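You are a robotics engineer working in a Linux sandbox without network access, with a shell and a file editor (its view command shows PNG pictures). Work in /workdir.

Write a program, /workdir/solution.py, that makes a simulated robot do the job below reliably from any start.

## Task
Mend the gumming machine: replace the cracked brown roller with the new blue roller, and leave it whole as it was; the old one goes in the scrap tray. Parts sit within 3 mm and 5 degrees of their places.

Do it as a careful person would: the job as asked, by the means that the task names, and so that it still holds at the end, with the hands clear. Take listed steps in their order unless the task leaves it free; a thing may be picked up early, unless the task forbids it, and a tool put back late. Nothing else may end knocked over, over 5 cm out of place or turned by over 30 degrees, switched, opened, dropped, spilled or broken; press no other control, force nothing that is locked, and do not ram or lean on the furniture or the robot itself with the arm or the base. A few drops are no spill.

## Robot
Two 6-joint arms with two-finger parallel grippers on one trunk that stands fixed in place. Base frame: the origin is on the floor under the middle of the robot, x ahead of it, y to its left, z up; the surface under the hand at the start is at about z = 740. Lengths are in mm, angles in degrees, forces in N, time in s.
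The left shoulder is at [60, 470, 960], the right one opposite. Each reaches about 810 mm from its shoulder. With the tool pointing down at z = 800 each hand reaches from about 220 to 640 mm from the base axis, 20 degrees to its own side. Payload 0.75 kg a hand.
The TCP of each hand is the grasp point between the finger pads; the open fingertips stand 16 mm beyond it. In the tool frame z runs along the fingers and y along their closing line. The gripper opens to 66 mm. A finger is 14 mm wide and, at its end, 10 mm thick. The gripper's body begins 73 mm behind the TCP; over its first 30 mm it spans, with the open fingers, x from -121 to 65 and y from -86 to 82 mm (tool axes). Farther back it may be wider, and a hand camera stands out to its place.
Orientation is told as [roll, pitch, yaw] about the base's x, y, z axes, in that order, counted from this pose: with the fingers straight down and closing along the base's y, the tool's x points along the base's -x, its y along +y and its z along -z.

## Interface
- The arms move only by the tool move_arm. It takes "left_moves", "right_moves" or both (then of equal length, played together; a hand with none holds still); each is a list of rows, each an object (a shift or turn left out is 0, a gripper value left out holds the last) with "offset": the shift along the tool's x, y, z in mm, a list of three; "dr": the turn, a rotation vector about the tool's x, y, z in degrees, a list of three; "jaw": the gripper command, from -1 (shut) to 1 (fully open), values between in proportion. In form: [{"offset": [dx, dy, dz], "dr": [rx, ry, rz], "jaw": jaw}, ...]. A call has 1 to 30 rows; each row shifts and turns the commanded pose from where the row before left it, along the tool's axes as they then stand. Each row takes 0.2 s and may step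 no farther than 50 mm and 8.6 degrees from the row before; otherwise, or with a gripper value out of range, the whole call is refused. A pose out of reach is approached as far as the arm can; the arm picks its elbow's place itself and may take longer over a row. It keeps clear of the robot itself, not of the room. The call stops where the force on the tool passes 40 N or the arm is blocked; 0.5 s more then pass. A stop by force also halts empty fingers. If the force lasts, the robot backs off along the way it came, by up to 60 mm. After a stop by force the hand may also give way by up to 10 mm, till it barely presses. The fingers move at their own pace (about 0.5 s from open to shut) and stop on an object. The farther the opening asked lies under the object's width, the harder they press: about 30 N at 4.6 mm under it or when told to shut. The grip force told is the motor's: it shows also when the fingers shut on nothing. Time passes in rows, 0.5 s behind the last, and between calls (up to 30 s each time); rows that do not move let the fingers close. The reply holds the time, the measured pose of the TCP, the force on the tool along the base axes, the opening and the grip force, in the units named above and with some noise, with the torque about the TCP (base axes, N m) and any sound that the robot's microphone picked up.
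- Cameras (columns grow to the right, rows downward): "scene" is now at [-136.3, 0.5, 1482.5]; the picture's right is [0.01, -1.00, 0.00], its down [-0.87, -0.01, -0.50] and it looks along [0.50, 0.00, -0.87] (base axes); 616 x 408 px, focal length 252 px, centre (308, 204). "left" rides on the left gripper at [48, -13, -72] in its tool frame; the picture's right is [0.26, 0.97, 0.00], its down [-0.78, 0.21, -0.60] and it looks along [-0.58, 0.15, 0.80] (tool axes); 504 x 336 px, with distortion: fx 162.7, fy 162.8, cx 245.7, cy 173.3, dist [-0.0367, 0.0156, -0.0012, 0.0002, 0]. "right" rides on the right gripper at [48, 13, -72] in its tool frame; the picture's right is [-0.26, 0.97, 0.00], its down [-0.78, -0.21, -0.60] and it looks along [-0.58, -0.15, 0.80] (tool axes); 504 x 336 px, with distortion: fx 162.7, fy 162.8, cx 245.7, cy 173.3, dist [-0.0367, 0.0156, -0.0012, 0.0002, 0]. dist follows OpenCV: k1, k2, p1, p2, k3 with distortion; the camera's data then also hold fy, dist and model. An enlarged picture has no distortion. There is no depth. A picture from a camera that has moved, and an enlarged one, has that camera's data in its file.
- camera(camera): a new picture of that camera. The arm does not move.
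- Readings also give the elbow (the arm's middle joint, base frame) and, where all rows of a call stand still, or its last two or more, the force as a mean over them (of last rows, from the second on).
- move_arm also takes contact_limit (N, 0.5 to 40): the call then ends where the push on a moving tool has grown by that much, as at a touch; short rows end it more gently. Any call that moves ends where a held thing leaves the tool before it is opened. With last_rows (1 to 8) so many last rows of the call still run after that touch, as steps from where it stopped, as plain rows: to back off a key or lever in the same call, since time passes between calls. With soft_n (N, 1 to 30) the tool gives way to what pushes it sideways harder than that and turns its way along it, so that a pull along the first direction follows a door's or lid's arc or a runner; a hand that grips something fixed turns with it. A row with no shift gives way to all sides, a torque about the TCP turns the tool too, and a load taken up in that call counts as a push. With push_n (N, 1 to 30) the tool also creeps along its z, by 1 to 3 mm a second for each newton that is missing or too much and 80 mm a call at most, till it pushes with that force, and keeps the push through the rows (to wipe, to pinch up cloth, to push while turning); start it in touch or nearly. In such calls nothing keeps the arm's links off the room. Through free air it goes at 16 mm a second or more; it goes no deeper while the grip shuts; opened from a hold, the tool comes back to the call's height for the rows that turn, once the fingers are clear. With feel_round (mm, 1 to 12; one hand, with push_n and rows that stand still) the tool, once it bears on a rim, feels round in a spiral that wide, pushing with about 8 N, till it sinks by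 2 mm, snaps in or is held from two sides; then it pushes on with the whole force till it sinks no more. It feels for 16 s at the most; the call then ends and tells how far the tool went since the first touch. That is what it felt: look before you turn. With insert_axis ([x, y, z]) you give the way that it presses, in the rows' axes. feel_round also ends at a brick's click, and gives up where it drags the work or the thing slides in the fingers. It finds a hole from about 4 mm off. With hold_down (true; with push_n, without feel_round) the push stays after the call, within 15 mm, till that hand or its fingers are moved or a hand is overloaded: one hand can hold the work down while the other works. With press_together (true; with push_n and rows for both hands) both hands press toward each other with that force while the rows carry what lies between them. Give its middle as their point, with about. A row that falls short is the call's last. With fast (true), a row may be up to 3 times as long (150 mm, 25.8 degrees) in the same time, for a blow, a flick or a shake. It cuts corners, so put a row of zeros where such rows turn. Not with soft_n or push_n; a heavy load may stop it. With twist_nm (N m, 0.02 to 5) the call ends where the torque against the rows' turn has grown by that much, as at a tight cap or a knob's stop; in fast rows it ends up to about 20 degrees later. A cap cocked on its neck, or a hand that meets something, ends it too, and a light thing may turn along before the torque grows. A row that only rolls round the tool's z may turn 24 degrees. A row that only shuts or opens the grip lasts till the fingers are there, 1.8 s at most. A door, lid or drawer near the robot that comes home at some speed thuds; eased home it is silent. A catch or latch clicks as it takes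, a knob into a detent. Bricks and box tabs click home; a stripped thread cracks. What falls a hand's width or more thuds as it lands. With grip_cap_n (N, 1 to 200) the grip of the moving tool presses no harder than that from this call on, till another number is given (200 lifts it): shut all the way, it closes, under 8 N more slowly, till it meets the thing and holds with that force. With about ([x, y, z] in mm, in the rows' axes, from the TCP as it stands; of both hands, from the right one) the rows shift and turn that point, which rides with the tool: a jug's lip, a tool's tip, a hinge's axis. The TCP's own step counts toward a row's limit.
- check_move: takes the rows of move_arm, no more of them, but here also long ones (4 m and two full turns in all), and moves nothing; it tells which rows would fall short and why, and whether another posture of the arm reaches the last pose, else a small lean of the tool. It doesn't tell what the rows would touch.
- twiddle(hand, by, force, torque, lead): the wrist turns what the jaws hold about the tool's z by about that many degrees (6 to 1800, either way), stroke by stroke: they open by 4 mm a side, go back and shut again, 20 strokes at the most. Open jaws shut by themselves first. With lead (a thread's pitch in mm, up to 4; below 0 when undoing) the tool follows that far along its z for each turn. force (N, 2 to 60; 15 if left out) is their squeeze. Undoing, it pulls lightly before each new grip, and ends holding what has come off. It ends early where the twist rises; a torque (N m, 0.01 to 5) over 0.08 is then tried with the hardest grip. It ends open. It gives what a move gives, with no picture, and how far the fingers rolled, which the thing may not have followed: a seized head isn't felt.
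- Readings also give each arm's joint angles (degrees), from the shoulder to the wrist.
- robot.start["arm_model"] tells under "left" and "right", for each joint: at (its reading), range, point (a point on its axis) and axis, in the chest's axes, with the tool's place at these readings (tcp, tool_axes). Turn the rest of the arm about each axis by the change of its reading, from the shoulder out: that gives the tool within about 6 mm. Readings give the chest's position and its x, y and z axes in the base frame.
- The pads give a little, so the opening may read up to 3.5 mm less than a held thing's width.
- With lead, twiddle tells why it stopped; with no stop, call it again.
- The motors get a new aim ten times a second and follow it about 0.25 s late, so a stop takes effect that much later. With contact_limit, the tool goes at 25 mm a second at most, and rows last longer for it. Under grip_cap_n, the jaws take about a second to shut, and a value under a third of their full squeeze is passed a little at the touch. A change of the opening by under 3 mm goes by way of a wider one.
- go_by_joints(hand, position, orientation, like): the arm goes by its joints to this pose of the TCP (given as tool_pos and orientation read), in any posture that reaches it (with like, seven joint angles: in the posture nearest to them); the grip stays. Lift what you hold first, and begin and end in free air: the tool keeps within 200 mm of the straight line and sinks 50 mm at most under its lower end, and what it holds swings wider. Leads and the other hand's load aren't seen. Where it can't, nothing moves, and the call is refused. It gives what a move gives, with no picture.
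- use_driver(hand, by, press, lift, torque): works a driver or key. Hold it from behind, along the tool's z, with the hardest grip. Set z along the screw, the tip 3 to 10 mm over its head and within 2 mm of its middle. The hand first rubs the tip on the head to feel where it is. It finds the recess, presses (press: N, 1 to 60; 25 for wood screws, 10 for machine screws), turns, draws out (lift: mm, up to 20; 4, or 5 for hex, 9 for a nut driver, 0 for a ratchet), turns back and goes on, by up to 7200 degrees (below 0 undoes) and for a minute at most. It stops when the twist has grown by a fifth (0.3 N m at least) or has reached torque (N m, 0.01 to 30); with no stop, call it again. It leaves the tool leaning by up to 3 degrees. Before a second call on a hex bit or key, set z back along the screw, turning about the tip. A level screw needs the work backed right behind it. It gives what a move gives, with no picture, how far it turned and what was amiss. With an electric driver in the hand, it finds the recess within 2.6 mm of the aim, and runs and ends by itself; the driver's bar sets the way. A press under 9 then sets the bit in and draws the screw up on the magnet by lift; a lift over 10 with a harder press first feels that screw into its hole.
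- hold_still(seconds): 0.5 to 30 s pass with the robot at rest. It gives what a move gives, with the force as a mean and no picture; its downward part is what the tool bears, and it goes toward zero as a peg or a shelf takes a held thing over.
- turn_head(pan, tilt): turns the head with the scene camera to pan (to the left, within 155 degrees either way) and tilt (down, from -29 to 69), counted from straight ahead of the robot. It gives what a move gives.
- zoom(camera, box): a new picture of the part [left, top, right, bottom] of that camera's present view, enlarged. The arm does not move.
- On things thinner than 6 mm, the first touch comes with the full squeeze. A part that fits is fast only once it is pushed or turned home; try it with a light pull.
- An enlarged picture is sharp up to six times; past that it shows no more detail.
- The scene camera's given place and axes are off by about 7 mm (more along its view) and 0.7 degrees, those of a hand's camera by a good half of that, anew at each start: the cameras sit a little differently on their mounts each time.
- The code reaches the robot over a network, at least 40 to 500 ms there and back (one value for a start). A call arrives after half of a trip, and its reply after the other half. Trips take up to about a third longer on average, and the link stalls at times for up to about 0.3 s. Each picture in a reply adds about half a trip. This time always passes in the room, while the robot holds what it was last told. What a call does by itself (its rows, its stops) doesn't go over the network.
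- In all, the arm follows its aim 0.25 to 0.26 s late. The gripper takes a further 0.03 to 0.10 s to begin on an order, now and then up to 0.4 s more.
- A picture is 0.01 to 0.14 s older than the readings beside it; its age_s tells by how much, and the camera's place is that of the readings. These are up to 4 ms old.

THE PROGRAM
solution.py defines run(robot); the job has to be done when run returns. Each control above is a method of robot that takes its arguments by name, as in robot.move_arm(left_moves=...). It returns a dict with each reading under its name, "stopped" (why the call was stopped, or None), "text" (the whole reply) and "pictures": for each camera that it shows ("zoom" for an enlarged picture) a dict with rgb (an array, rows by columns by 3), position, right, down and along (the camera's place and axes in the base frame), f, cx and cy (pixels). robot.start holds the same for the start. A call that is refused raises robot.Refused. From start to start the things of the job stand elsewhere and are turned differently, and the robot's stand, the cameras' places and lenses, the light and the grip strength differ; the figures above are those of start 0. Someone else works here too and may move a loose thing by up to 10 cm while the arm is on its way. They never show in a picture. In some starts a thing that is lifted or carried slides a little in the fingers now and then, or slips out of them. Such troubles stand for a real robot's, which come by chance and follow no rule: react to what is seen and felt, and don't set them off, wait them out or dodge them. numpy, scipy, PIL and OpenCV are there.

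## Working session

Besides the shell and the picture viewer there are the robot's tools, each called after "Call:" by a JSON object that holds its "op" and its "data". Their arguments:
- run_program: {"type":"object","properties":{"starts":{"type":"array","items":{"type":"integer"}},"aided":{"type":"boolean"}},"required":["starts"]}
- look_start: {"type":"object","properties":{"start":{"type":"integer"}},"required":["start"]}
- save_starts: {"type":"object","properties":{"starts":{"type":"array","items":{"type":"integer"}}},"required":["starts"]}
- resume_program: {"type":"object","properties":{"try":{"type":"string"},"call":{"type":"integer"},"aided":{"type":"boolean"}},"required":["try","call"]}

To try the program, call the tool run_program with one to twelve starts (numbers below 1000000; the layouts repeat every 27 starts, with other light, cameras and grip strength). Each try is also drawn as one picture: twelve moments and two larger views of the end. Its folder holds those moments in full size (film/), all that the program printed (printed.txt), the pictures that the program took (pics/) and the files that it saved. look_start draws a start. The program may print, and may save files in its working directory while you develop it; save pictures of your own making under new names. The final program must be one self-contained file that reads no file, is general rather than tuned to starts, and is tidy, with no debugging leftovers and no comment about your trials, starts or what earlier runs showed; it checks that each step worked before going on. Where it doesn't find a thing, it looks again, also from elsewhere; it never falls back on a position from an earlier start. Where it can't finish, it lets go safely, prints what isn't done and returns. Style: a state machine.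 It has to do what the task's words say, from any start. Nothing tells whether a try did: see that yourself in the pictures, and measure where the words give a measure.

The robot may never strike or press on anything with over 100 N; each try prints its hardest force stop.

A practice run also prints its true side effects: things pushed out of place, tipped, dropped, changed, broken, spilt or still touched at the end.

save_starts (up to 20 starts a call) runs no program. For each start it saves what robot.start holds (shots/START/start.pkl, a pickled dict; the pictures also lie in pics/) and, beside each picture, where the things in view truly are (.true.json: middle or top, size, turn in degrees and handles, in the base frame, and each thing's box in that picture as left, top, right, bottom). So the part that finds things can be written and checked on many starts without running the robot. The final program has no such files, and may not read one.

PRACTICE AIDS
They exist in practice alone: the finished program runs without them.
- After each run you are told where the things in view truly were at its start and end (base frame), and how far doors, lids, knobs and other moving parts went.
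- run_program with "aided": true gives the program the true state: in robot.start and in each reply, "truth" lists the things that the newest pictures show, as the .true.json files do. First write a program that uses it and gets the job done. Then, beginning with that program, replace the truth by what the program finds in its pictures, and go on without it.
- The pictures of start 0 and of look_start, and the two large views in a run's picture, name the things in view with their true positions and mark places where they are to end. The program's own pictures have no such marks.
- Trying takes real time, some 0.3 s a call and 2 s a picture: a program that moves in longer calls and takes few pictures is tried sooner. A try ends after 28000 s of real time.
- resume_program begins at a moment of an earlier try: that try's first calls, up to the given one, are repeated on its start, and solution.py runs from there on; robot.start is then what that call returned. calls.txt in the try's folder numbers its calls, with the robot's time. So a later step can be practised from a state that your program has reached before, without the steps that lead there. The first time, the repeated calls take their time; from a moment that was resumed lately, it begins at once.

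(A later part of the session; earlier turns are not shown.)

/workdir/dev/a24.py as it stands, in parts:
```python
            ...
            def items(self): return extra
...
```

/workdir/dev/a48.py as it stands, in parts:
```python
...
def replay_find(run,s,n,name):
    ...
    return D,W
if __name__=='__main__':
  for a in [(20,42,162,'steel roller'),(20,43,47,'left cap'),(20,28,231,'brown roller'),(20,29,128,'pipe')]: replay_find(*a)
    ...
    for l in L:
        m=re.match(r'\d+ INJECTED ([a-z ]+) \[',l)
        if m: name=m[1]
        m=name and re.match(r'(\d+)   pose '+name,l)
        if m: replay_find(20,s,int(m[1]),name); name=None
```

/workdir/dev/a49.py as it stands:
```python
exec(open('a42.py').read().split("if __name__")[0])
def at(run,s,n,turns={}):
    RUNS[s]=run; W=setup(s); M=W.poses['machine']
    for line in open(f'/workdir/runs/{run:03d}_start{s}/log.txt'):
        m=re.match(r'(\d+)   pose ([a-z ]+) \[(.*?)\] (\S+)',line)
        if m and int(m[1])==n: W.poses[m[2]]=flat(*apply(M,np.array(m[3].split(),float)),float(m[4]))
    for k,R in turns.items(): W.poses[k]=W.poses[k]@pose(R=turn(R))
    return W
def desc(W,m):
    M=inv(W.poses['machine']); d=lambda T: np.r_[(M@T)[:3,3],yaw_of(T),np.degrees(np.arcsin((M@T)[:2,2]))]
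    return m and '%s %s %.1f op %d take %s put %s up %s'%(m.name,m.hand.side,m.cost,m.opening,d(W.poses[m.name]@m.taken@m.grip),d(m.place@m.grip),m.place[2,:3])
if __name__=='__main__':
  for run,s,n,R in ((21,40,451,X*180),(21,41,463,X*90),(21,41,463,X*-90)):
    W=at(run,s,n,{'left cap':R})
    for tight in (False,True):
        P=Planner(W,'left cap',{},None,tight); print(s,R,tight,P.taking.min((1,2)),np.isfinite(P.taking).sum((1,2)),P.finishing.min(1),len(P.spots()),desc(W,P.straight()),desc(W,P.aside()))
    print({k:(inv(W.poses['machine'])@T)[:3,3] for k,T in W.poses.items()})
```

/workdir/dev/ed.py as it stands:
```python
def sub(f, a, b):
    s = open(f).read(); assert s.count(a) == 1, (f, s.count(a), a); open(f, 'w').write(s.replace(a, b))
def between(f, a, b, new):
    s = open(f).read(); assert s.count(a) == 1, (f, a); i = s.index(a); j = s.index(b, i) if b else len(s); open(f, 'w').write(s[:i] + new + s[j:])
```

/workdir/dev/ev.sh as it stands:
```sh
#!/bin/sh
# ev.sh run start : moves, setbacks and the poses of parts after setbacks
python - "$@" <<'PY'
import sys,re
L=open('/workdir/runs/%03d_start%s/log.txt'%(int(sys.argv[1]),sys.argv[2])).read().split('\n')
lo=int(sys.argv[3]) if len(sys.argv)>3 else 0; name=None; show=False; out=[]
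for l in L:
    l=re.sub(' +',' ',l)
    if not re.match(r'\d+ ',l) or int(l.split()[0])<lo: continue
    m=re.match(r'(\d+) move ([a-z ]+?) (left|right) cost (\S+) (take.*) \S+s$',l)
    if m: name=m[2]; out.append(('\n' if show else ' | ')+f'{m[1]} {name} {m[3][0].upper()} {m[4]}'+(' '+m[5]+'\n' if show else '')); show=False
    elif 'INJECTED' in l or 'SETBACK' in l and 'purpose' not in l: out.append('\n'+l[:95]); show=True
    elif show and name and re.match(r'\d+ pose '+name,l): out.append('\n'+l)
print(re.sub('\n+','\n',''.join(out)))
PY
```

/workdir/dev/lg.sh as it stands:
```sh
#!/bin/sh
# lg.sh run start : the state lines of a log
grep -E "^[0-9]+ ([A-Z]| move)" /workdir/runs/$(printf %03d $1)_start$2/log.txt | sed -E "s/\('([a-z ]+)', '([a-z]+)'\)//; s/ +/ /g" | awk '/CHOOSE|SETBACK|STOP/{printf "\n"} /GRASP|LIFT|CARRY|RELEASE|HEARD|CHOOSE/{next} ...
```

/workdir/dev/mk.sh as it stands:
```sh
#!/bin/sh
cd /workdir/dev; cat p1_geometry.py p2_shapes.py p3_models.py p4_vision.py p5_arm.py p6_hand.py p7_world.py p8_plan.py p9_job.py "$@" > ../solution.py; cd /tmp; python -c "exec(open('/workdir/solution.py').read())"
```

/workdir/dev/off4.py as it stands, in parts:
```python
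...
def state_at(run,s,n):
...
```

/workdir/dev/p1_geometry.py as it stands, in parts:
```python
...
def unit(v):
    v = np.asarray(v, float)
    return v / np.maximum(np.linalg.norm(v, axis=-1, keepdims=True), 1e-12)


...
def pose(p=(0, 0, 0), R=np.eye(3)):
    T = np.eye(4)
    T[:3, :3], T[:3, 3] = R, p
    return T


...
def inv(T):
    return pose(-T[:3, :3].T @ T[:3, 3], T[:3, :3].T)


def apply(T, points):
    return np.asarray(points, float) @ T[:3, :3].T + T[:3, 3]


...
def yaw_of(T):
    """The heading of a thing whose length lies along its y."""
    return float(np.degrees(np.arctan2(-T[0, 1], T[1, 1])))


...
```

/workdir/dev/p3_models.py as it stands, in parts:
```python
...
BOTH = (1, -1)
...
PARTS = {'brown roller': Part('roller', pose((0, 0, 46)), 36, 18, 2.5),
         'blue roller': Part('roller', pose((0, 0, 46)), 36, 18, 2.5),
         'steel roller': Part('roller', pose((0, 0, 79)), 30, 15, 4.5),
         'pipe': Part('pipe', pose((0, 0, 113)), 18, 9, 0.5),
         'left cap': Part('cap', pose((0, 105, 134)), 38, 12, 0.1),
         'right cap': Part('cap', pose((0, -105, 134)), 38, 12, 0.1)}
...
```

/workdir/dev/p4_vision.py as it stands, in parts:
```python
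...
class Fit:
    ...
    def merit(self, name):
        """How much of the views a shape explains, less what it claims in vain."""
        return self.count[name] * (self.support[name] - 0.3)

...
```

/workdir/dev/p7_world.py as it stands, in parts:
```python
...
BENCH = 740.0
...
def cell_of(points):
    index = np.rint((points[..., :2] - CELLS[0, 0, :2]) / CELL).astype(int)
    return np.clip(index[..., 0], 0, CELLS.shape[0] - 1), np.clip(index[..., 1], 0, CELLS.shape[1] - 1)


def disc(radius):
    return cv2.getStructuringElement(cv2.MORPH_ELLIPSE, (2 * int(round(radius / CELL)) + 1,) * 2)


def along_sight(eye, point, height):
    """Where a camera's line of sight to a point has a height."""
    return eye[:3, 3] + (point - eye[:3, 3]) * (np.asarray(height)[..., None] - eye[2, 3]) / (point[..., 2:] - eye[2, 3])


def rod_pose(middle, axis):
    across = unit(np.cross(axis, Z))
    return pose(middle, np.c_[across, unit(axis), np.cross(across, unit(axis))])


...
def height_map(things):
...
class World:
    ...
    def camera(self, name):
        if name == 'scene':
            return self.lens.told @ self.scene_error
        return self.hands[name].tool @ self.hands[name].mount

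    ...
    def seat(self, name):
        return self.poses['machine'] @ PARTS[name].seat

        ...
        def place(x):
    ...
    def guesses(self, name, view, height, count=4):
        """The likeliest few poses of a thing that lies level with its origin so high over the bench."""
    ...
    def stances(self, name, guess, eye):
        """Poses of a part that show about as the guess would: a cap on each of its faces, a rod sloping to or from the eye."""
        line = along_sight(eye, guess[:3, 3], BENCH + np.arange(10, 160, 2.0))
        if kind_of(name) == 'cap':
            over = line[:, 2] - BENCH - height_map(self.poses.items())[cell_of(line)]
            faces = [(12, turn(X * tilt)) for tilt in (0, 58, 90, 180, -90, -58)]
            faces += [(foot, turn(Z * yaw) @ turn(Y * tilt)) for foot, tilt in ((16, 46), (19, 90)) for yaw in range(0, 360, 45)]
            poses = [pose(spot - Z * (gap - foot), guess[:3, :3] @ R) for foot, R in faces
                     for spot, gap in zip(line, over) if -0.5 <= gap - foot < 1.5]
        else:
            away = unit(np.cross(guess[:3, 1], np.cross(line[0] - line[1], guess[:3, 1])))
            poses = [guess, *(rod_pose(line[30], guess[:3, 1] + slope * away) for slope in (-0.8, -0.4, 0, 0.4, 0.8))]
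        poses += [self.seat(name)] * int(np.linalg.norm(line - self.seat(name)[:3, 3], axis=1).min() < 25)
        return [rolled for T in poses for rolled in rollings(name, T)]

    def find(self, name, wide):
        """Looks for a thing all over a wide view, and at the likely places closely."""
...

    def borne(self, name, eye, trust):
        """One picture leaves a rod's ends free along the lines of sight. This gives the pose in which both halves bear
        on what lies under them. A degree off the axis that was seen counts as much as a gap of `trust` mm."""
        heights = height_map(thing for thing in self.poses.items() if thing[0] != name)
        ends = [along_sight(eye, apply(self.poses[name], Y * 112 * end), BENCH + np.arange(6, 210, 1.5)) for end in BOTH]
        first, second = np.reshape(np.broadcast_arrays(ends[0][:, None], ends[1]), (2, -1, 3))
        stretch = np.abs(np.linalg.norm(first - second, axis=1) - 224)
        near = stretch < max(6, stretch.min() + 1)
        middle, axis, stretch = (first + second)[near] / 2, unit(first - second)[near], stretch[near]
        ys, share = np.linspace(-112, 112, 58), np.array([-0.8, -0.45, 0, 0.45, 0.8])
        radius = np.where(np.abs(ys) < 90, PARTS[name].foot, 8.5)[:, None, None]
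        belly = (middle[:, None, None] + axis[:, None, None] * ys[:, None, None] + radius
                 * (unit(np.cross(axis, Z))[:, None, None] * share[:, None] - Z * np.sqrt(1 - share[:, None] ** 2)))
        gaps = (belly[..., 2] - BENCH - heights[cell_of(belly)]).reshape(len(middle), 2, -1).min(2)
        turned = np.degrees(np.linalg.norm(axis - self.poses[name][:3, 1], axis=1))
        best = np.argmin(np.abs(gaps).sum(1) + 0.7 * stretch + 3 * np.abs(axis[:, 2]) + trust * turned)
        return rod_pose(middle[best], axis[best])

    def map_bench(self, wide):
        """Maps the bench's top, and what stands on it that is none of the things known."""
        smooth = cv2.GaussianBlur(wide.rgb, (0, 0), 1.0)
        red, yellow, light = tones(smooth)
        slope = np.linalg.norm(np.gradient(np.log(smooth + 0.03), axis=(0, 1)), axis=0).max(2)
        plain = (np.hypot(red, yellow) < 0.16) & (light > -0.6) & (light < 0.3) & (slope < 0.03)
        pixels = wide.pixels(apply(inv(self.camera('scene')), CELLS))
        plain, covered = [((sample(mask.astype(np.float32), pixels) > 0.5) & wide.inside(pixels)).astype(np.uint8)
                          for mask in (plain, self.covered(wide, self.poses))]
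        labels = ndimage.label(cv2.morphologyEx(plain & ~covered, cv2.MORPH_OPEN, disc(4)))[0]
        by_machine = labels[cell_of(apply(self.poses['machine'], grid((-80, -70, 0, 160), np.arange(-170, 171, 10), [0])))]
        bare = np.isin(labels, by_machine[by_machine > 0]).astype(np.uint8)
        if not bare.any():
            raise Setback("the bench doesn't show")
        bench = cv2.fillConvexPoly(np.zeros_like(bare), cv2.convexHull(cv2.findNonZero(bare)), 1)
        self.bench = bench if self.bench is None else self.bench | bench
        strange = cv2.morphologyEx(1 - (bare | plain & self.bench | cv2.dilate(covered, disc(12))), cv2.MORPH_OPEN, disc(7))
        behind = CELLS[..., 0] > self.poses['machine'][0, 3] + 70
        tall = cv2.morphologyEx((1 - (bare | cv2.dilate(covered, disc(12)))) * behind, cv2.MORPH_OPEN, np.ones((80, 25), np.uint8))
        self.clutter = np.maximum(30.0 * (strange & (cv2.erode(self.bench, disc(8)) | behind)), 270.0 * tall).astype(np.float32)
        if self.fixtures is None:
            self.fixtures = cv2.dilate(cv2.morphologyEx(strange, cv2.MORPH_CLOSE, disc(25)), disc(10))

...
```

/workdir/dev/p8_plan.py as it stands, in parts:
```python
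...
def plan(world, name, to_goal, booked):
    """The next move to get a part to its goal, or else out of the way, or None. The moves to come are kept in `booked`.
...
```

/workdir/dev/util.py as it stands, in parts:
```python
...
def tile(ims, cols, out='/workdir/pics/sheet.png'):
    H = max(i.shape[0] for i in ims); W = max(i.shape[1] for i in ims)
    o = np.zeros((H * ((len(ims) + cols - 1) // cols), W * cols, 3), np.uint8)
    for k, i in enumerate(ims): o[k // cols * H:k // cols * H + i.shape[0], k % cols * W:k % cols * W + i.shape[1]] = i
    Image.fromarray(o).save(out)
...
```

View /workdir/pics/sheet.png

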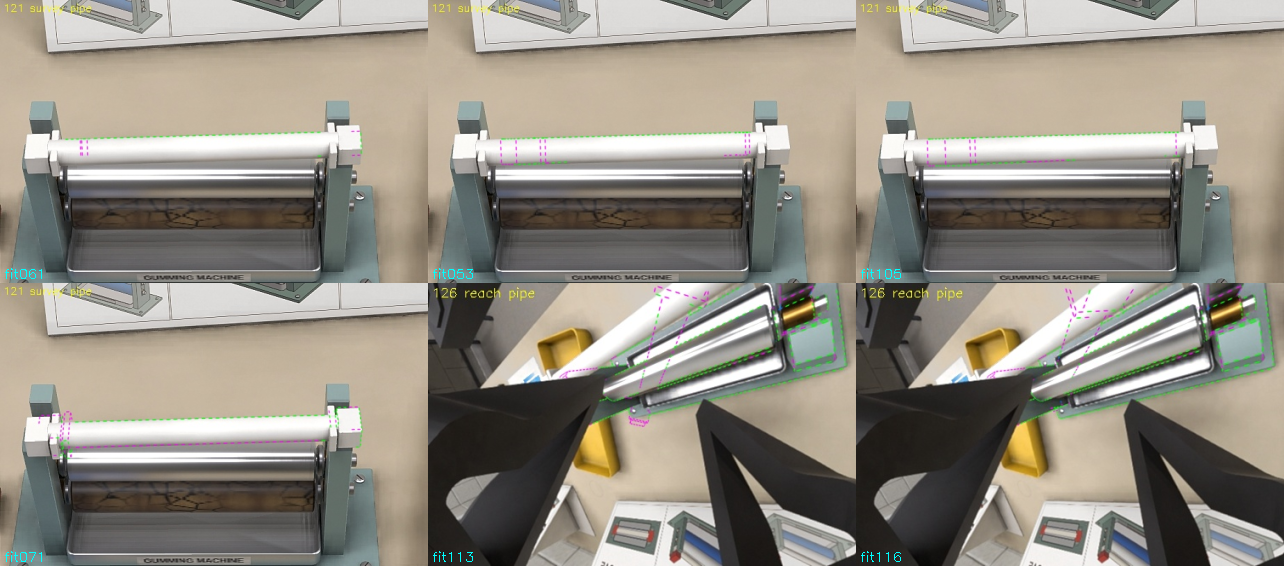

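```bash
cd /workdir/dev; cat ed.py; python - <<'E'
from ed import *
f='p7_world.py'
sub(f,"""            poses = [guess, *(rod_pose(line[30], guess[:3, 1] + slope * away) for slope in (-0.8, -0.4, 0, 0.4, 0.8))]
""","""            poses = [guess, *(rod_pose(line[30], guess[:3, 1] + slope * away) for slope in (-0.8, -0.4, 0, 0.4, 0.8))]
            gaps = np.abs(self.gaps_under(name, line, np.tile(guess[:3, 1], (len(line), 1)))).max(1)
            borne = (gaps < 6) & (gaps == ndimage.minimum_filter1d(gaps, 9)) & (line[:, 2] > guess[2, 3] + 15)
            poses += [pose(spot, guess[:3, :3]) for spot in line[borne]]
""")
sub(f,'''"""Poses of a part that show about as the guess would: a cap on each of its faces, a rod sloping to or from the eye."""''',
'''"""Poses of a part that show about as the guess would: a cap on each of its faces,
        a rod sloping to or from the eye, or level on top of something."""''')
between(f,"    def borne(self","    def map_bench",'''    def gaps_under(self, name, middles, axes):
        """For rods with these middles and axes: how far each half is over what lies under it."""
        heights = height_map(thing for thing in self.poses.items() if thing[0] != name)
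        ys, share = np.linspace(-112, 112, 58), np.array([-0.8, -0.45, 0, 0.45, 0.8])
        radius = np.where(np.abs(ys) < 90, PARTS[name].foot, 8.5)[:, None, None]
        belly = (middles[:, None, None] + axes[:, None, None] * ys[:, None, None] + radius
                 * (unit(np.cross(axes, Z))[:, None, None] * share[:, None] - Z * np.sqrt(1 - share[:, None] ** 2)))
        return (belly[..., 2] - BENCH - heights[cell_of(belly)]).reshape(len(middles), 2, -1).min(2)

    def borne(self, name, eye, trust):
        """One picture leaves a rod's ends free along the lines of sight. This gives the pose in which both halves bear
        on what lies under them. A degree off the axis that was seen counts as much as a gap of `trust` mm."""
        ends = [along_sight(eye, apply(self.poses[name], Y * 112 * end), BENCH + np.arange(6, 210, 1.5)) for end in BOTH]
        first, second = np.reshape(np.broadcast_arrays(ends[0][:, None], ends[1]), (2, -1, 3))
        stretch = np.abs(np.linalg.norm(first - second, axis=1) - 224)
        near = stretch < max(6, stretch.min() + 1)
        middles, axes, stretch = (first + second)[near] / 2, unit(first - second)[near], stretch[near]
        gaps = np.abs(self.gaps_under(name, middles, axes)).sum(1)
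        turned = np.degrees(np.linalg.norm(axes - self.poses[name][:3, 1], axis=1))
        best = np.argmin(gaps + 0.7 * stretch + 3 * np.abs(axes[:, 2]) + trust * turned)
        return rod_pose(middles[best], axes[best])

''')
E
grep -n "def map_bench" p7_world.py; grep INJECTED /workdir/runs/022_start*/log.txt | cut -c14-; cat > a52.py <<'E'
exec(open('a48.py').read().split("if __name__")[0])
for s in (28,41,43,44,45,46,54):
    L=open(f'/workdir/runs/022_start{s}/log.txt').read().split('\n'); name=None
    for l in L:
        m=re.match(r'\d+ INJECTED ([a-z ]+) \[',l)
        if m: name=m[1]
        m=name and re.match(r'(\d+)   pose '+name,l)
        if m: print(l); replay_find(22,s,int(m[1]),name); name=None
E
time python a52.py
```

```text
def sub(f, a, b):
    s = open(f).read(); assert s.count(a) == 1, (f, s.count(a), a); open(f, 'w').write(s.replace(a, b))
def between(f, a, b, new):
    s = open(f).read(); assert s.count(a) == 1, (f, a); i = s.index(a); j = s.index(b, i) if b else len(s); open(f, 'w').write(s[:i] + new + s[j:])
394:    def map_bench(self, wide):
/022_start28/log.txt:114 INJECTED pipe [-68.2  -3.9 190.4]
/022_start40/log.txt:42 INJECTED left cap [-36.3 170.5 189.6]
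/022_start41/log.txt:41 INJECTED left cap [-120.7  144.7  192.7]
/022_start41/log.txt:548 INJECTED right cap [ -53.9 -109.   190.5]
/022_start43/log.txt:124 INJECTED pipe [-99.4  85.7 196.8]
/022_start44/log.txt:77 INJECTED right cap [ -79.7 -177.1  191.3]
/022_start44/log.txt:798 INJECTED left cap [  1.9  96.6 189.2]
/022_start45/log.txt:117 INJECTED pipe [-152.8  138.6  188.8]
/022_start46/log.txt:121 INJECTED pipe [-133.3  121.8  188.2]
/022_start54/log.txt:40 INJECTED left cap [ -92.9 -148.3  191.1]
/022_start54/log.txt:499 INJECTED left cap [-11.8  58.2 187.5]
121   pose pipe [ 10.8 -16.8  99.4] 30.4 err[ 36.8 -11.8 -39.6  28.3] tilt 47/0
22 28 121 pipe True [  15.2 -464.4   54. ] tilt 21 was [ 10.8 -16.8  99.4] 0.65/60 brass 0.00/0 | 0.64/61 brass 0.00/0 | 0.68/54 brass 0.00/0 | 0.65/58 brass 0.00/0
48   pose left cap [-85.8 136.3  12. ] 19.5 err[0.2 1.3 0.  0.4]
22 41 48 left cap True [-85.8 136.3  12. ] tilt 0 was [-85.8 136.3  12. ] 0.60/36 brass 0.00/0 | 0.60/36 brass 0.00/0 | 0.45/48 brass 0.00/0 | 0.45/48 brass 0.00/0
556   pose right cap [ -68.9 -127.1   12. ] -7.1 err[ 2.1 -0.1 -3.  82.7] tilt 90/89
22 41 556 right cap True [ -68.9 -127.1   12. ] tilt 90 was [ -68.9 -127.1   12. ] 0.67/41 brass 0.00/0 | 0.67/41 brass 0.00/0 | 0.56/44 brass 0.00/0 | 0.56/44 brass 0.00/0
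131   pose pipe [-72.3  48.3   8.8] 0.8 err[-0.3 -0.7 -0.2 -0.1]
22 43 131 pipe True [-72.3  48.3   8.8] tilt 0 was [-72.3  48.3   8.8] 0.80/173 brass 0.00/0 | 0.80/173 brass 0.00/0 | 0.81/168 brass 0.00/0 | 0.81/168 brass 0.00/0
124   pose pipe [-135.   131.3    8.6] 0.3 err[-0.   0.3 -0.4  0.3]
22 45 124 pipe True [-135.   131.3    8.6] tilt 0 was [-135.   131.3    8.6] 0.92/164 brass 0.00/0 | 0.92/164 brass 0.00/0 | 0.91/166 brass 0.00/0 | 0.91/166 brass 0.00/0
128   pose pipe [-99.   88.5  12.4] -0.3 err[ 1.  -0.5 -1.6 -0.5] tilt 3/2
22 46 128 pipe True [-99.   88.5  12.4] tilt 4 was [-99.   88.5  12.4] 0.88/172 brass 0.00/0 | 0.88/172 brass 0.00/0 | 0.88/171 brass 0.00/0 | 0.88/171 brass 0.00/0
47   pose left cap [ -77.  -103.8   12. ] -0.9 err[-0.   0.2  0.  -0.8]
22 54 47 left cap True [ -77.  -103.8   12. ] tilt 0 was [ -77.  -103.8   12. ] 0.84/46 brass 0.00/0 | 0.84/46 brass 0.00/0 | 0.62/65 brass 0.00/0 | 0.62/65 brass 0.00/0
real	2m45.562s
user	2m12.126s
sys	0m20.520s
```

```bash
cd /workdir/dev; python - <<'E'
from ed import *
sub('off4.py',"    M=W.poses['machine']\n","    M=W.poses['machine']; W.fixtures=cv2.dilate(cv2.morphologyEx((W.clutter>0).astype(np.uint8), cv2.MORPH_CLOSE, disc(25)), disc(10))\n")
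E
cat > a53.py <<'E'
exec(open('a48.py').read().split("if __name__")[0])
D,W=replay_find(22,28,121,'pipe'); M=inv(W.poses['machine'])
for f in F: print((M@f.frames['pipe'])[:3,3], '%.0f %.0f'%(yaw_of(f.frames['pipe']),np.degrees(np.arccos(f.frames['pipe'][2,2]))), '%.2f/%d %.0f'%(f.support['pipe'],f.count['pipe'],f.merit('pipe'))) if f.merit('pipe')>30 else 0
exec(open('a49.py').read().split("if __name__")[0].split('\n',1)[1])
import time; t=time.time()
print(desc(W,plan(W,'pipe',False,{})),time.time()-t)
E
time python a53.py
```

```text
22 28 121 pipe True [ 10.5 -11.1  99.6] tilt 47 was [ 10.8 -16.8  99.4] 0.68/112 brass 0.00/0 | 0.68/112 brass 0.00/0 | 0.68/112 brass 0.00/0 | 0.64/102 brass 0.00/0
[35.2 -7.8 72.3] 25 48 0.63/98 32
[ 36.4 -21.5  71.5] -23 47 0.65/92 33
[43.  -3.9 63.5] -27 48 0.65/94 33
[35.6 -8.4 71.8] 25 48 0.64/102 35
[ 41.3 -10.1  65.6] -27 48 0.66/95 34
[ -0.9  -7.5 111.9] 1 80 0.51/143 30
[ 10.5 -11.1  99.6] 28 47 0.68/112 43
[ 10.5 -10.9  99.5] 28 48 0.68/112 43
[ 10.5 -10.9  99.5] 28 48 0.68/112 43Traceback (most recent call last):
  File "/workdir/dev/a53.py", line 4, in <module>
    exec(open('a49.py').read().split("if __name__")[0].split('\n',1)[1])
         ~~~~~~~~~~~~~~~~~~~~~~~~~~~~~~~~~~~~~~~~~~~~~~~~~~~~~~~~~~~^^^
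IndexError: list index out of range

real	0m32.466s
user	0m24.483s
sys	0m6.446s
```

```bash
cd /workdir/dev; cat > a53.py <<'E'
exec(open('a48.py').read().split("if __name__")[0])
D,W=state_at(22,28,121); M=inv(W.poses['machine']); del W.poses['pipe']
eye=W.camera('scene')
for g in W.guesses('pipe',D['wide'],9)[:1]:
    line = along_sight(eye, g[:3, 3], BENCH + np.arange(10, 160, 2.0))
    print((M@g)[:3,3],yaw_of(g)); G=W.gaps_under('pipe',line,np.tile(g[:3,1],(len(line),1)))
    print(np.c_[apply(M,line),G][55:])
E
time python a53.py
```

```text
[ 95.8 -14.4   9. ] -0.0
[[ -3.6 -19.3 120.   10.6  17.7]
 [ -5.4 -19.4 122.  -13.   20.2]
 [ -7.2 -19.4 124.  -13.7  22.2]
 [ -9.  -19.5 126.  -11.7  24.7]
 [-10.8 -19.6 128.  -10.   27.5]
 [-12.6 -19.7 130.   -8.6  30.3]
 [-14.4 -19.8 132.   -7.   34.1]
 [-16.2 -19.9 134.   -5.   37. ]
 [-18.  -20.  136.   -3.   40.8]
 [-19.8 -20.1 138.   -1.   44.8]
 [-21.6 -20.2 140.    1.   51. ]
 [-23.3 -20.2 142.    3.   83.1]
 [-25.1 -20.3 144.    5.  127. ]
 [-26.9 -20.4 146.    7.  129. ]
 [-28.7 -20.5 148.    9.4 131. ]
 [-30.5 -20.6 150.   12.  133. ]
 [-32.3 -20.7 152.   14.3 135. ]
 [-34.1 -20.8 154.   18.3 137. ]
 [-35.9 -20.9 156.   21.  139. ]
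 [-37.7 -20.9 158.   25.  141. ]]
real	0m5.275s
user	0m2.106s
sys	0m3.240s
```

```bash
cd /workdir/dev; python - <<'E'
from ed import *
f='p7_world.py'
between(f,"            gaps = np.abs(self.gaps_under(name, line","        poses += [self.seat(name)]","""            clear = self.gaps_under(name, line, np.tile(guess[:3, 1], (len(line), 1))).min(1) > -1.5
            poses += [pose(spot, guess[:3, :3]) for spot in line[1:][clear[1:] & ~clear[:-1]] if spot[2] > guess[2, 3] + 15]
""")
E
cat > a53.py <<'E'
exec(open('a48.py').read().split("if __name__")[0])
D,W=replay_find(22,28,121,'pipe'); M=inv(W.poses['machine'])
for f in F: print((M@f.frames['pipe'])[:3,3], '%.0f %.0f'%(yaw_of(f.frames['pipe']),np.degrees(np.arccos(f.frames['pipe'][2,2]))), '%.2f/%d %.0f'%(f.support['pipe'],f.count['pipe'],f.merit('pipe'))) if f.merit('pipe')>30 else 0
def desc(W,m):
    M=inv(W.poses['machine']); d=lambda T: np.r_[(M@T)[:3,3],yaw_of(T),np.degrees(np.arcsin((M@T)[:2,2]))]
    return m and '%s %s %.1f op %d take %s put %s up %s'%(m.name,m.hand.side,m.cost,m.opening,d(W.poses[m.name]@m.taken@m.grip),d(m.place@m.grip),m.place[2,:3])
import time; t=time.time()
print(desc(W,plan(W,'pipe',False,{})),time.time()-t)
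E
time python a53.py
```

```text
22 28 121 pipe True [-24.7  -4.8 138. ] tilt 0 was [ 10.8 -16.8  99.4] 0.75/186 brass 0.00/0 | 0.75/186 brass 0.00/0 | 0.75/186 brass 0.00/0 | 0.75/186 brass 0.00/0
[35.2 -7.8 72.3] 25 48 0.63/98 32
[ 36.4 -21.5  71.5] -23 47 0.65/92 33
[43.  -3.9 63.5] -27 48 0.65/94 33
[  3.   -7.9 107.6] 1 92 0.52/145 32
[-24.8  -4.7 138.2] 2 8 0.75/186 84
[-23.7  -5.  136.9] 2 27 0.72/156 66
[-25.8  -4.7 139.2] 2 19 0.73/177 77
[-23.8  -4.6 137. ] 2 110 0.71/174 72
[35.6 -8.4 71.8] 25 48 0.64/102 35
[ 41.3 -10.1  65.6] -27 48 0.66/95 34
[  1.8  -8.  109. ] 2 2 0.53/142 32
[  2.4  -8.2 108.3] 1 81 0.52/142 32
[-24.5  -4.8 137.8] 2 8 0.75/186 84
[-23.6  -5.  136.8] 2 27 0.72/156 66
[-25.8  -4.7 139.2] 2 19 0.73/177 77
[-23.8  -4.6 137. ] 2 109 0.71/175 71
[ -0.9  -7.5 111.9] 1 80 0.51/143 30
[-24.7  -4.8 138. ] 2 8 0.75/186 85
[-24.8  -4.6 138.1] 2 60 0.72/166 70
[-25.1  -4.8 138.5] 2 18 0.73/177 76
[-24.6  -4.8 137.9] 2 111 0.71/174 72
[-24.7  -4.8 138. ] 2 8 0.75/186 85
[-24.8  -4.5 138.1] 2 60 0.73/166 71
[-25.2  -4.8 138.5] 2 18 0.72/177 75
[-24.6  -4.8 137.9] 2 111 0.71/175 72
pipe left 4.7 op 38 take [-24.6  -6.6 148.2 -87.9   0.3  -8. ] put [-129.7  -31.8   19.2  -80.     1.4   -7.9] up [0. 0. 1.] 7.4880006313323975
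real	0m44.558s
user	0m36.387s
sys	0m7.001s
```

```bash
cd /workdir/dev; ./ev.sh 22 45; echo; ./ev.sh 22 44; echo; ./ev.sh 22 54 400
```

```text
 | 18 left cap L 3.7 | 55 right cap R 1.4 | 90 pipe R 7.2
117 INJECTED pipe [-152.8 138.6 188.8]
124 pose pipe [-135. 131.3 8.6] 0.3 err[-0. 0.3 -0.4 0.3]
124 steel roller R 16.7 take [ 0. 12.7 85.3 89.9 0. 16. ] put [-140. -132.7 21.3 -90. 0. -16. ]
 | 175 brown roller R 3.4 | 234 blue roller L 4.1 | 333 steel roller R 3.9 | 399 pipe R 2.9 | 414 pipe R 2.9 | 505 left cap L 0.4
515 SETBACK the left cap isn't where it was
533 SETBACK no way is free to go on with the left cap
537 pose left cap [ -5.1 409.2 12. ] -32.0 err[-0.1 0.2 0. -1. ]
537 left cap L 0.6 take [ -6.7 406.7 29.2 -122. 0. 0. ] put [ 0. 102. 151.2 -90.1 0. 0. ]
 | 606 right cap R 0.0

 | 18 left cap R 3.6 | 57 right cap R 2.0
77 INJECTED right cap [ -79.7 -177.1 191.3]
99 pipe L 7.1 take [ 0. 23.1 123.2 -89.9 -0. -8. ] put [-52.8 199.1 19.2 -10. 7.9 -1.4]
 | 155 steel roller R 10.9 | 222 brown roller R 3.0 | 303 blue roller L 3.2 | 399 steel roller R 6.4 | 479 pipe L 3.2 | 702 pipe R 0.4 | 776 left cap R 7.1
798 INJECTED left cap [ 1.9 96.6 189.2]
838 SETBACK not found: right cap
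877 SETBACK not found: right cap
918 SETBACK not found: right cap
958 SETBACK not found: right cap
998 SETBACK not found: right cap

 | 432 pipe R 2.5 | 481 left cap R 10.6
499 INJECTED left cap [-11.8 58.2 187.5]
530 SETBACK not found: left cap
560 SETBACK not found: left cap
590 SETBACK not found: left cap
620 SETBACK not found: left cap
650 SETBACK not found: left cap
```

```bash
cd /workdir/dev; ./lg.sh 22 44 | sed -n '7,12p'; awk '$1>=500 && $1<=600' /workdir/runs/022_start44/log.txt | cut -c1-200 | grep -v nudge | head -70
```

```text
222 move brown roller right cost 3.0 take [ 0. 1.9 51.7 90.1 0. 8. ] put [ 13.4 -277.7 27.7 -0.1 8. -0. ] 0.2s| 222 REACH | 267 LAY | 282 SURVEY | 287 SEARCH | 
303 move blue roller left cost 3.2 take [ 51.2 318.8 31.7 -4.8 8. -0.7] put [ 0. -1.9 51.7 -89.9 -0. -8. ] 0.2s| 303 REACH | 339 ALIGN | 348 INSERT | 380 SURVEY | 385 SEARCH | 
399 move steel roller right cost 6.4 take [-88. 1.3 20.7 90.2 -0. 8. ] put [ 0. 1.9 84.7 90.1 0. 8. ] 0.2s| 399 REACH | 424 ALIGN | 431 INSERT | 459 SURVEY | 464 SEARCH | 
479 move pipe left cost 3.2 take [-57.5 199.8 19.2 -10.2 7.9 -1.4] put [ 0. 23.1 123.2 -89.9 -0. -8. ] 0.1s| 479 REACH | 505 ALIGN | 538 INSERT | 557 ALIGN | 598 INSERT | 618 ALIGN | 663 INSERT | 682 SURVEY | 687 SEARCH | 
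702 move pipe right cost 0.4 take [ 0. 3.8 123.8 90.1 -0. 16. ] put [ 0. 0.7 123.8 90.1 -0. 16. ] 0.2s| 702 REACH | 731 ALIGN | 738 INSERT | 757 SURVEY | 762 SEARCH | 
776 move left cap right cost 7.1 take [ 29.2 -185.4 30.4 -90.3 0.2 34. ] put [ -0. 98. 152.4 -89.9 0. 34. ] 0.1s| 776 REACH | 798 INJECTED left cap [ 1.9 96.6 189.2]| 
500 CARRY ('pipe', 'left')
504   fit [1214, 1215] pipe sc 0.82 blu0.89/72 pip0.81/230 mac0.80/414 ste0.86/114 x [ 0.1 -0.4 -0.3 -0.3 -0.4  0.3 -0.  -0.9  0.4  0.  -0.2 -0.1] err[0.3 0.4 0.6 0. ] tilt 0/1 1.9s
505   not slid pipe [0. 0. 0.] err[ 0.3  0.7  0.8 -0. ] tilt 0/1
505 ALIGN ('pipe', 'left')
514   fit [1216, 1217] pipe sc 0.83 blu0.88/71 pip0.83/229 mac0.82/398 ste0.86/111 x [ 0.  -0.1 -0.  -0.3 -0.2  0.1 -0.  -0.1  0.   0.1 -0.1  0. ] err[0.4 0.3 0.5 0.1] tilt 0/1 2.1s
522   fit [1218, 1219] pipe sc 0.83 blu0.89/71 pip0.83/228 mac0.82/394 ste0.84/112 x [-0.2 -0.1 -0.3 -0.2 -0.1  0.1 -0.  -0.1 -0.   0.  -0.1 -0. ] err[ 0.5 -0.1  0.9  0.3] tilt 0/1 2.1s
530   fit [1220, 1221] pipe sc 0.82 blu0.89/70 pip0.81/227 mac0.82/402 ste0.84/112 x [-0.1  0.  -0.2 -0.2 -0.1  0.2  0.   0.2 -0.2 -0.1 -0.2  0. ] err[-0.2 -0.1  0.   0.4] tilt 0/1 1.8s
538   fit [1222, 1223] pipe sc 0.84 blu0.90/71 pip0.83/228 mac0.83/396 ste0.85/112 x [-0.1 -0.  -0.2 -0.2 -0.   0.1  0.   0.1  0.1  0.1 -0.1  0. ] err[0.4 0.3 0.6 0.3] tilt 0/1 1.8s
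538 INSERT ('pipe', 'left')
539     creep [  1.7   0.6 141.7] miss [ 1.5  0.6  2.1  0.  -0.9  0.3] F [-0.4  0.2  1.8] lift 0.5 op 16.7
540     creep [  0.    0.1 137.9] miss [-0.1  0.1 -0.7  0.1 -0.3  0.3] F [-2.6  2.8  1.4] lift -0.2 op 16.7
541     creep [  1.2  -0.8 137.4] miss [ 1.1 -0.8  2.4 -0.2 -0.6 -0. ] F [ 0.7 -0.3  1.2] lift 0.5 op 16.7
542     creep [  0.8  -1.1 136. ] miss [ 0.7 -1.   1.5 -0.3 -0.5  0.1] F [-3.1  4.   0.7] lift -0.3 op 16.7
543     creep [  0.8  -0.9 135.7] miss [ 0.7 -0.8  1.6 -0.3 -0.5  0.1] F [ 0.8 -2.   3.8] lift -0.8 op 16.7
544     creep [  0.6  -0.7 133.2] miss [ 0.4 -0.6 -0.9 -0.3 -0.5  0.1] F [ 3.1 -3.6  3.7] lift -1.3 op 16.7
545     creep [  0.5  -0.4 131.5] miss [ 0.4 -0.3  4.3 -0.2 -0.4  0.1] F [-2.6  3.7  2.3] lift 0.5 op 16.7
546     creep [  0.8  -0.4 128.8] miss [ 0.7 -0.3  3.3 -0.3 -0.1  0.2] F [-0.1  0.2  3.3] lift -1.0 op 16.7
547     creep [  0.6  -0.  123.9] miss [ 0.5 -0.   1.2 -0.1  0.   0.3] F [ 0.7 -1.8  6.3] lift -2.1 op 16.7
548     creep [  0.6  -0.1 123.8] miss [ 0.6 -0.1  3.8 -0.1  0.   0.2] F [ 3.9 -4.6 10.3] lift -1.3 op 16.7
549     creep [  0.7  -0.1 124. ] miss [ 0.7 -0.1  3.9 -0.2  0.   0.1] F [-3.2  3.4  8.3] lift -2.6 op 16.7
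550     creep [  0.8  -0.2 123.9] miss [ 0.8 -0.1  3.8 -0.3  0.2  0.1] F [-5.   6.1 10.2] lift -3.9 op 16.7
551     creep [  0.8  -0.2 124. ] miss [ 0.8 -0.1  3.8 -0.4  0.2  0.1] F [ 0.9 -2.4 14.4] lift -5.2 op 16.7
552     creep [  0.6   0.5 130.1] miss [ 0.7  0.5  0.2  0.   0.6 -0. ] F [-3.8  4.4 -0.2] lift 0.5 op 16.7
553     creep [  0.7   0.5 136.5] miss [ 1.   0.5  0.3  0.1  1.  -0.1] F [-5.8  6.7 -1.3] lift 0.1 op 16.7
554     creep [  0.3   0.4 139.8] miss [ 0.5  0.5 -2.9 -0.   1.2 -0.1] F [ 4.7 -6.4 -3.3] lift -0.1 op 16.7
555     creep [  0.3   0.5 145. ] miss [ 0.6  0.5 -0.1  0.1  1.4 -0.3] F [-0.4  1.2 -1.6] lift 0.7 op 16.7
557   fit [1224, 1225] pipe sc 0.83 blu0.88/72 pip0.82/233 mac0.83/413 ste0.85/112 x [ 0.1 -0.2  0.1 -0.3  0.4  0.1  0.  -0.3  2.3 -6.3 -0.2 -0. ] err[ 0.7  0.  -0.2 -0.2] tilt 6/7 2.1s
557 ALIGN ('pipe', 'left')
566   fit [1226, 1227] pipe sc 0.83 blu0.88/72 pip0.82/237 mac0.83/396 ste0.85/111 x [ 0.1 -0.1 -0.2 -0.3 -0.4  0.1 -0.1  0.4  0.3  0.1 -0.1 -0. ] err[ 0.2  0.5 -0.   0. ] 2.0s
574   fit [1228, 1229] pipe sc 0.84 blu0.90/71 pip0.84/237 mac0.83/396 ste0.85/109 x [-0.1 -0.1 -0.1 -0.1 -0.2  0.   0.   0.1  0.1  0.1 -0.1  0. ] err[-0.2  0.5  0.2 -0.1] 2.0s
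582   fit [1230, 1231] pipe sc 0.84 blu0.87/73 pip0.83/238 mac0.84/390 ste0.86/112 bra0.00/4 x [-0.2 -0.1 -0.1 -0.2  0.1  0.1  0.  -0.  -0.1 -0.1 -0.1  0. ] err[0.5 0.4 0.5 0.1] 1.8s
590   fit [1232, 1233] pipe sc 0.84 blu0.89/71 pip0.83/237 mac0.83/395 ste0.85/112 x [ 0.   0.1 -0.3 -0.  -0.2 -0.  -0.   0.1 -0.   0.  -0.2 -0. ] err[-0.2 -0.3  0.4  0. ] tilt 0/1 1.9s
598   fit [1234, 1235] pipe sc 0.83 blu0.90/71 pip0.84/236 mac0.82/393 ste0.83/112 x [ 0.2 -0.1 -0.1 -0.3 -0.   0.1  0.  -0.  -0.1 -0.1 -0.1  0. ] err[ 0.1  0.4 -0.5  0. ] tilt 0/1 1.9s
598 INSERT ('pipe', 'left')
599     creep [  0.8  -0.5 138.7] miss [ 0.9 -0.6 -0.8  0.4  0.3  0.2] F [ 2.7 -4.5  2.2] lift 0.5 op 16.7
600     creep [  1.3  -0.6 135.2] miss [ 1.4 -0.6 -0.6  0.3  0.2  0.1] F [ 3.7 -5.2  3.7] lift 1.0 op 16.7
```

```bash
cd /workdir/dev; awk '$1>=505 && $1<=537' /workdir/runs/022_start45/log.txt | cut -c1-170 | grep -vE "nudge|sc 0\.[0-2]" | head -60
```

```text
505   fit [225] tray sc 0.76 tra0.78/59 x [-0.   0.1 -0. ]  0.3s
505   fit [226] rest sc 0.84 res0.85/132 x [-0. -0.  0.] err[  0.    0.1 -10.   -0.4] 0.4s
505   fit [227] left cap sc 0.63 lef0.72/13 x [-0. -0.  0.] err[-0.6 -0.9  0.   0.4] 0.3s
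505   fit [228] right cap sc 0.66 rig0.75/13 x [ 0. -0. -0.] err[-0.7 -1.2  0.  -0.6] 0.2s
505   pose brown roller [  46.  -225.5   22. ] -92.3 err[-1.  -0.5  0.  -0.3]
505   pose blue roller [ 0.  -0.5 46. ] 179.9 err[ 0.  -0.5  0.   0. ]
505   pose steel roller [-0.   0.7 79. ] -0.1 err[-1.  -0.3  1.   0. ]
505   pose pipe [ -0.    1.1 113. ] -0.1 err[-0.   0.1  0.   0. ]
505   pose tray [  49.9 -226.3    0. ] -92.3 
505   pose rest [ 18.  251.1   0. ] 16.6 err[  0.    0.1 -10.   -0.4]
505   pose left cap [-69.6 355.1  12. ] -29.6 err[-0.6 -0.9  0.   0.4]
505   pose right cap [  12.3 -329.2   12. ] -0.6 err[-0.7 -1.2  0.  -0.6]
505 CHOOSE 
505  move left cap left cost 0.4 take [ -69.9  354.5   30.8 -119.6   -7.8  -13.9] put [  0.  104.3 152.8 -90.1  -0.  -16. ] 0.1s
505 REACH ('left cap', 'left')
507   fit [229] machine sc 0.77 res0.78/208 mac0.74/17 x [ 0.1 -0.5 -0.1 -0.   0.3 -0.2]  0.8s
511   fit [230] left cap sc 0.81 lef0.89/43 mac0.83/9 res0.80/196 x [ 0.   0.2  0.1  0.2 -0.1  0.1  0.6  1.7  0.  -0.2] err[0.  0.7 0.  0.2] 0.9s
515   fit [231] left cap sc 0.57 lef0.00/48 mac0.74/6 res0.75/153 x [ 0.2  0.3 -0.3 -0.1 -0.2  0.1  0.   0.   0.   0. ] err[-64.  -52.3   0.    1.2] 0.9s
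515   fit [232] left cap sc 0.57 lef0.00/48 mac0.74/6 res0.75/153 x [ 0.1  0.2 -0.2 -0.1 -0.2  0.1  0.   0.   0.   0. ] err[-64.  -52.3   0.    1.2] 0.7s
515   fit [233] left cap sc 0.57 lef0.00/48 mac0.74/6 res0.75/153 x [ 0.2  0.3 -0.3 -0.1 -0.2  0.1  0.   0.   0.   0. ] err[-64.  -52.3   0.    1.2] 0.7s
515   fit [234] left cap sc 0.57 lef0.00/48 mac0.74/6 res0.75/153 x [ 0.1  0.1 -0.1 -0.1 -0.1  0.   0.   0.   0.   0. ] err[-64.  -52.3   0.    1.2] 0.8s
515 SETBACK the left cap isn't where it was
515 RECOVER ('left cap', 'left')
519 SURVEY 
522   fit [235] tray sc 0.75 tra0.78/59 x [ 0.  0. -0.]  0.3s
522   fit [236] rest sc 0.84 res0.85/132 x [-0.   0.1 -0.1]  0.4s
523   fit [238] left cap sc 0.32 lef0.33/53 x [ -2.5   2.8 -39.8] err[-1.6 -0.9  0.  28.8] tilt 58/0 0.3s
523   fit [244] left cap sc 0.38 lef0.39/60 x [0.8 3.5 2.6] err[ -1.3  -2.4   4.  -63.8] tilt 46/0 0.2s
523   fit [246] left cap sc 0.30 lef0.31/63 x [  1.    1.2 -22.6] err[-1.  -4.6  4.   1. ] tilt 46/0 0.3s
523   fit [250] left cap sc 0.32 lef0.33/51 x [-5.5  5.3  4. ] err[-7.6 -0.5  4.  27.5] tilt 46/0 0.2s
523   fit [260] left cap sc 0.30 lef0.31/53 x [ -2.5   2.8 -39.9] err[-1.5 -0.9  0.  28.6] tilt 58/0 0.2s
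523   fit [266] left cap sc 0.38 lef0.39/60 x [0.8 3.5 2.6] err[ -1.3  -2.4   4.  -63.8] tilt 46/0 0.2s
523   fit [281] right cap sc 0.66 rig0.75/13 x [ 0.  0. -0.] err[-0.7 -1.2  0.  -0.6] 0.2s
523   pose brown roller [  46.  -225.5   22. ] -92.3 err[-1.  -0.5  0.  -0.3]
523   pose blue roller [ 0.  -0.5 46. ] 179.9 err[ 0.  -0.5  0.   0. ]
523   pose steel roller [-0.   0.7 79. ] -0.1 err[-1.  -0.3  1.   0. ]
523   pose pipe [ -0.    1.1 113. ] -0.1 err[-0.   0.1  0.   0. ]
523   pose tray [  49.9 -226.3    0. ] -92.3 
523   pose rest [ 18.  251.2   0. ] 16.5 
523   pose right cap [  12.3 -329.2   12. ] -0.7 err[-0.7 -1.2  0.  -0.6]
523 SEARCH ('left cap', 'left')
532   fit [282] left cap sc 0.84 lef0.87/53 x [-6.2 -0.6 -2. ] err[ 0.8  1.7  0.  -1. ] 0.2s
532   fit [283] left cap sc 0.42 lef0.44/68 x [-3.8  2.8 -1.3] err[ 3.2  5.1  0.  -0.2] tilt 58/0 0.2s
532   fit [284] left cap sc 0.35 lef0.36/65 x [-5.5  0.1 -1.7] err[ 1.4  2.4  0.  -0.6] tilt 90/0 0.2s
532   fit [285] left cap sc 0.57 lef0.59/76 x [-3.5  1.1 -1.7] err[ 3.5  3.4  0.  -0.6] tilt 180/0 0.2s
532   fit [286] left cap sc 0.30 lef0.31/72 x [-6.3 -1.  -1.5] err[ 0.7  1.4  0.  -0.4] tilt 90/0 0.2s
532   fit [287] left cap sc 0.53 lef0.55/53 x [-5.2  0.5 -1.6] err[ 1.8  2.8  0.  -0.6] tilt 58/0 0.2s
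532   fit [288] left cap sc 0.40 lef0.41/75 x [-8.4  0.7 17.6] err[-2.6  1.9  4.  18.7] tilt 46/0 0.2s
532   fit [289] left cap sc 0.40 lef0.41/75 x [ -6.8  -0.3 -27.4] err[-1.1  0.9  4.  18.6] tilt 46/0 0.2s
532   fit [291] left cap sc 0.39 lef0.40/74 x [-4.1 -3.5 16.5] err[  1.7  -2.2   4.  -27.4] tilt 46/0 0.2s
532   fit [292] left cap sc 0.41 lef0.42/72 x [ -2.8  -2.7 -21.6] err[  3.   -1.5   4.  -20.5] tilt 46/0 0.2s
532   fit [304] left cap sc 0.84 lef0.87/53 x [-6.2 -0.6 -2. ] err[ 0.8  1.7  0.  -1. ] 0.2s
532   fit [305] left cap sc 0.42 lef0.44/68 x [-3.8  2.8 -1.3] err[ 3.2  5.1  0.  -0.2] tilt 58/0 0.2s
532   fit [306] left cap sc 0.35 lef0.36/65 x [-5.5  0.1 -1.7] err[ 1.4  2.4  0.  -0.6] tilt 90/0 0.2s
532   fit [307] left cap sc 0.57 lef0.59/76 x [-3.5  1.1 -1.7] err[ 3.5  3.4  0.  -0.6] tilt 180/0 0.2s
532   fit [308] left cap sc 0.30 lef0.31/72 x [-6.3 -1.  -1.5] err[ 0.7  1.4  0.  -0.4] tilt 90/0 0.2s
532   fit [309] left cap sc 0.53 lef0.55/53 x [-5.2  0.5 -1.6] err[ 1.8  2.8  0.  -0.6] tilt 58/0 0.2s
532   fit [310] left cap sc 0.40 lef0.41/75 x [-6.9 -0.3 17.3] err[-1.1  0.9  4.  18.3] tilt 46/0 0.2s
532   fit [311] left cap sc 0.40 lef0.41/75 x [ -8.4   0.7 -27.2] err[-2.6  1.9  4.  18.9] tilt 46/0 0.2s
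532   fit [313] left cap sc 0.39 lef0.40/74 x [-4.1 -3.4 16.6] err[  1.6  -2.2   4.  -27.4] tilt 46/0 0.3s
```

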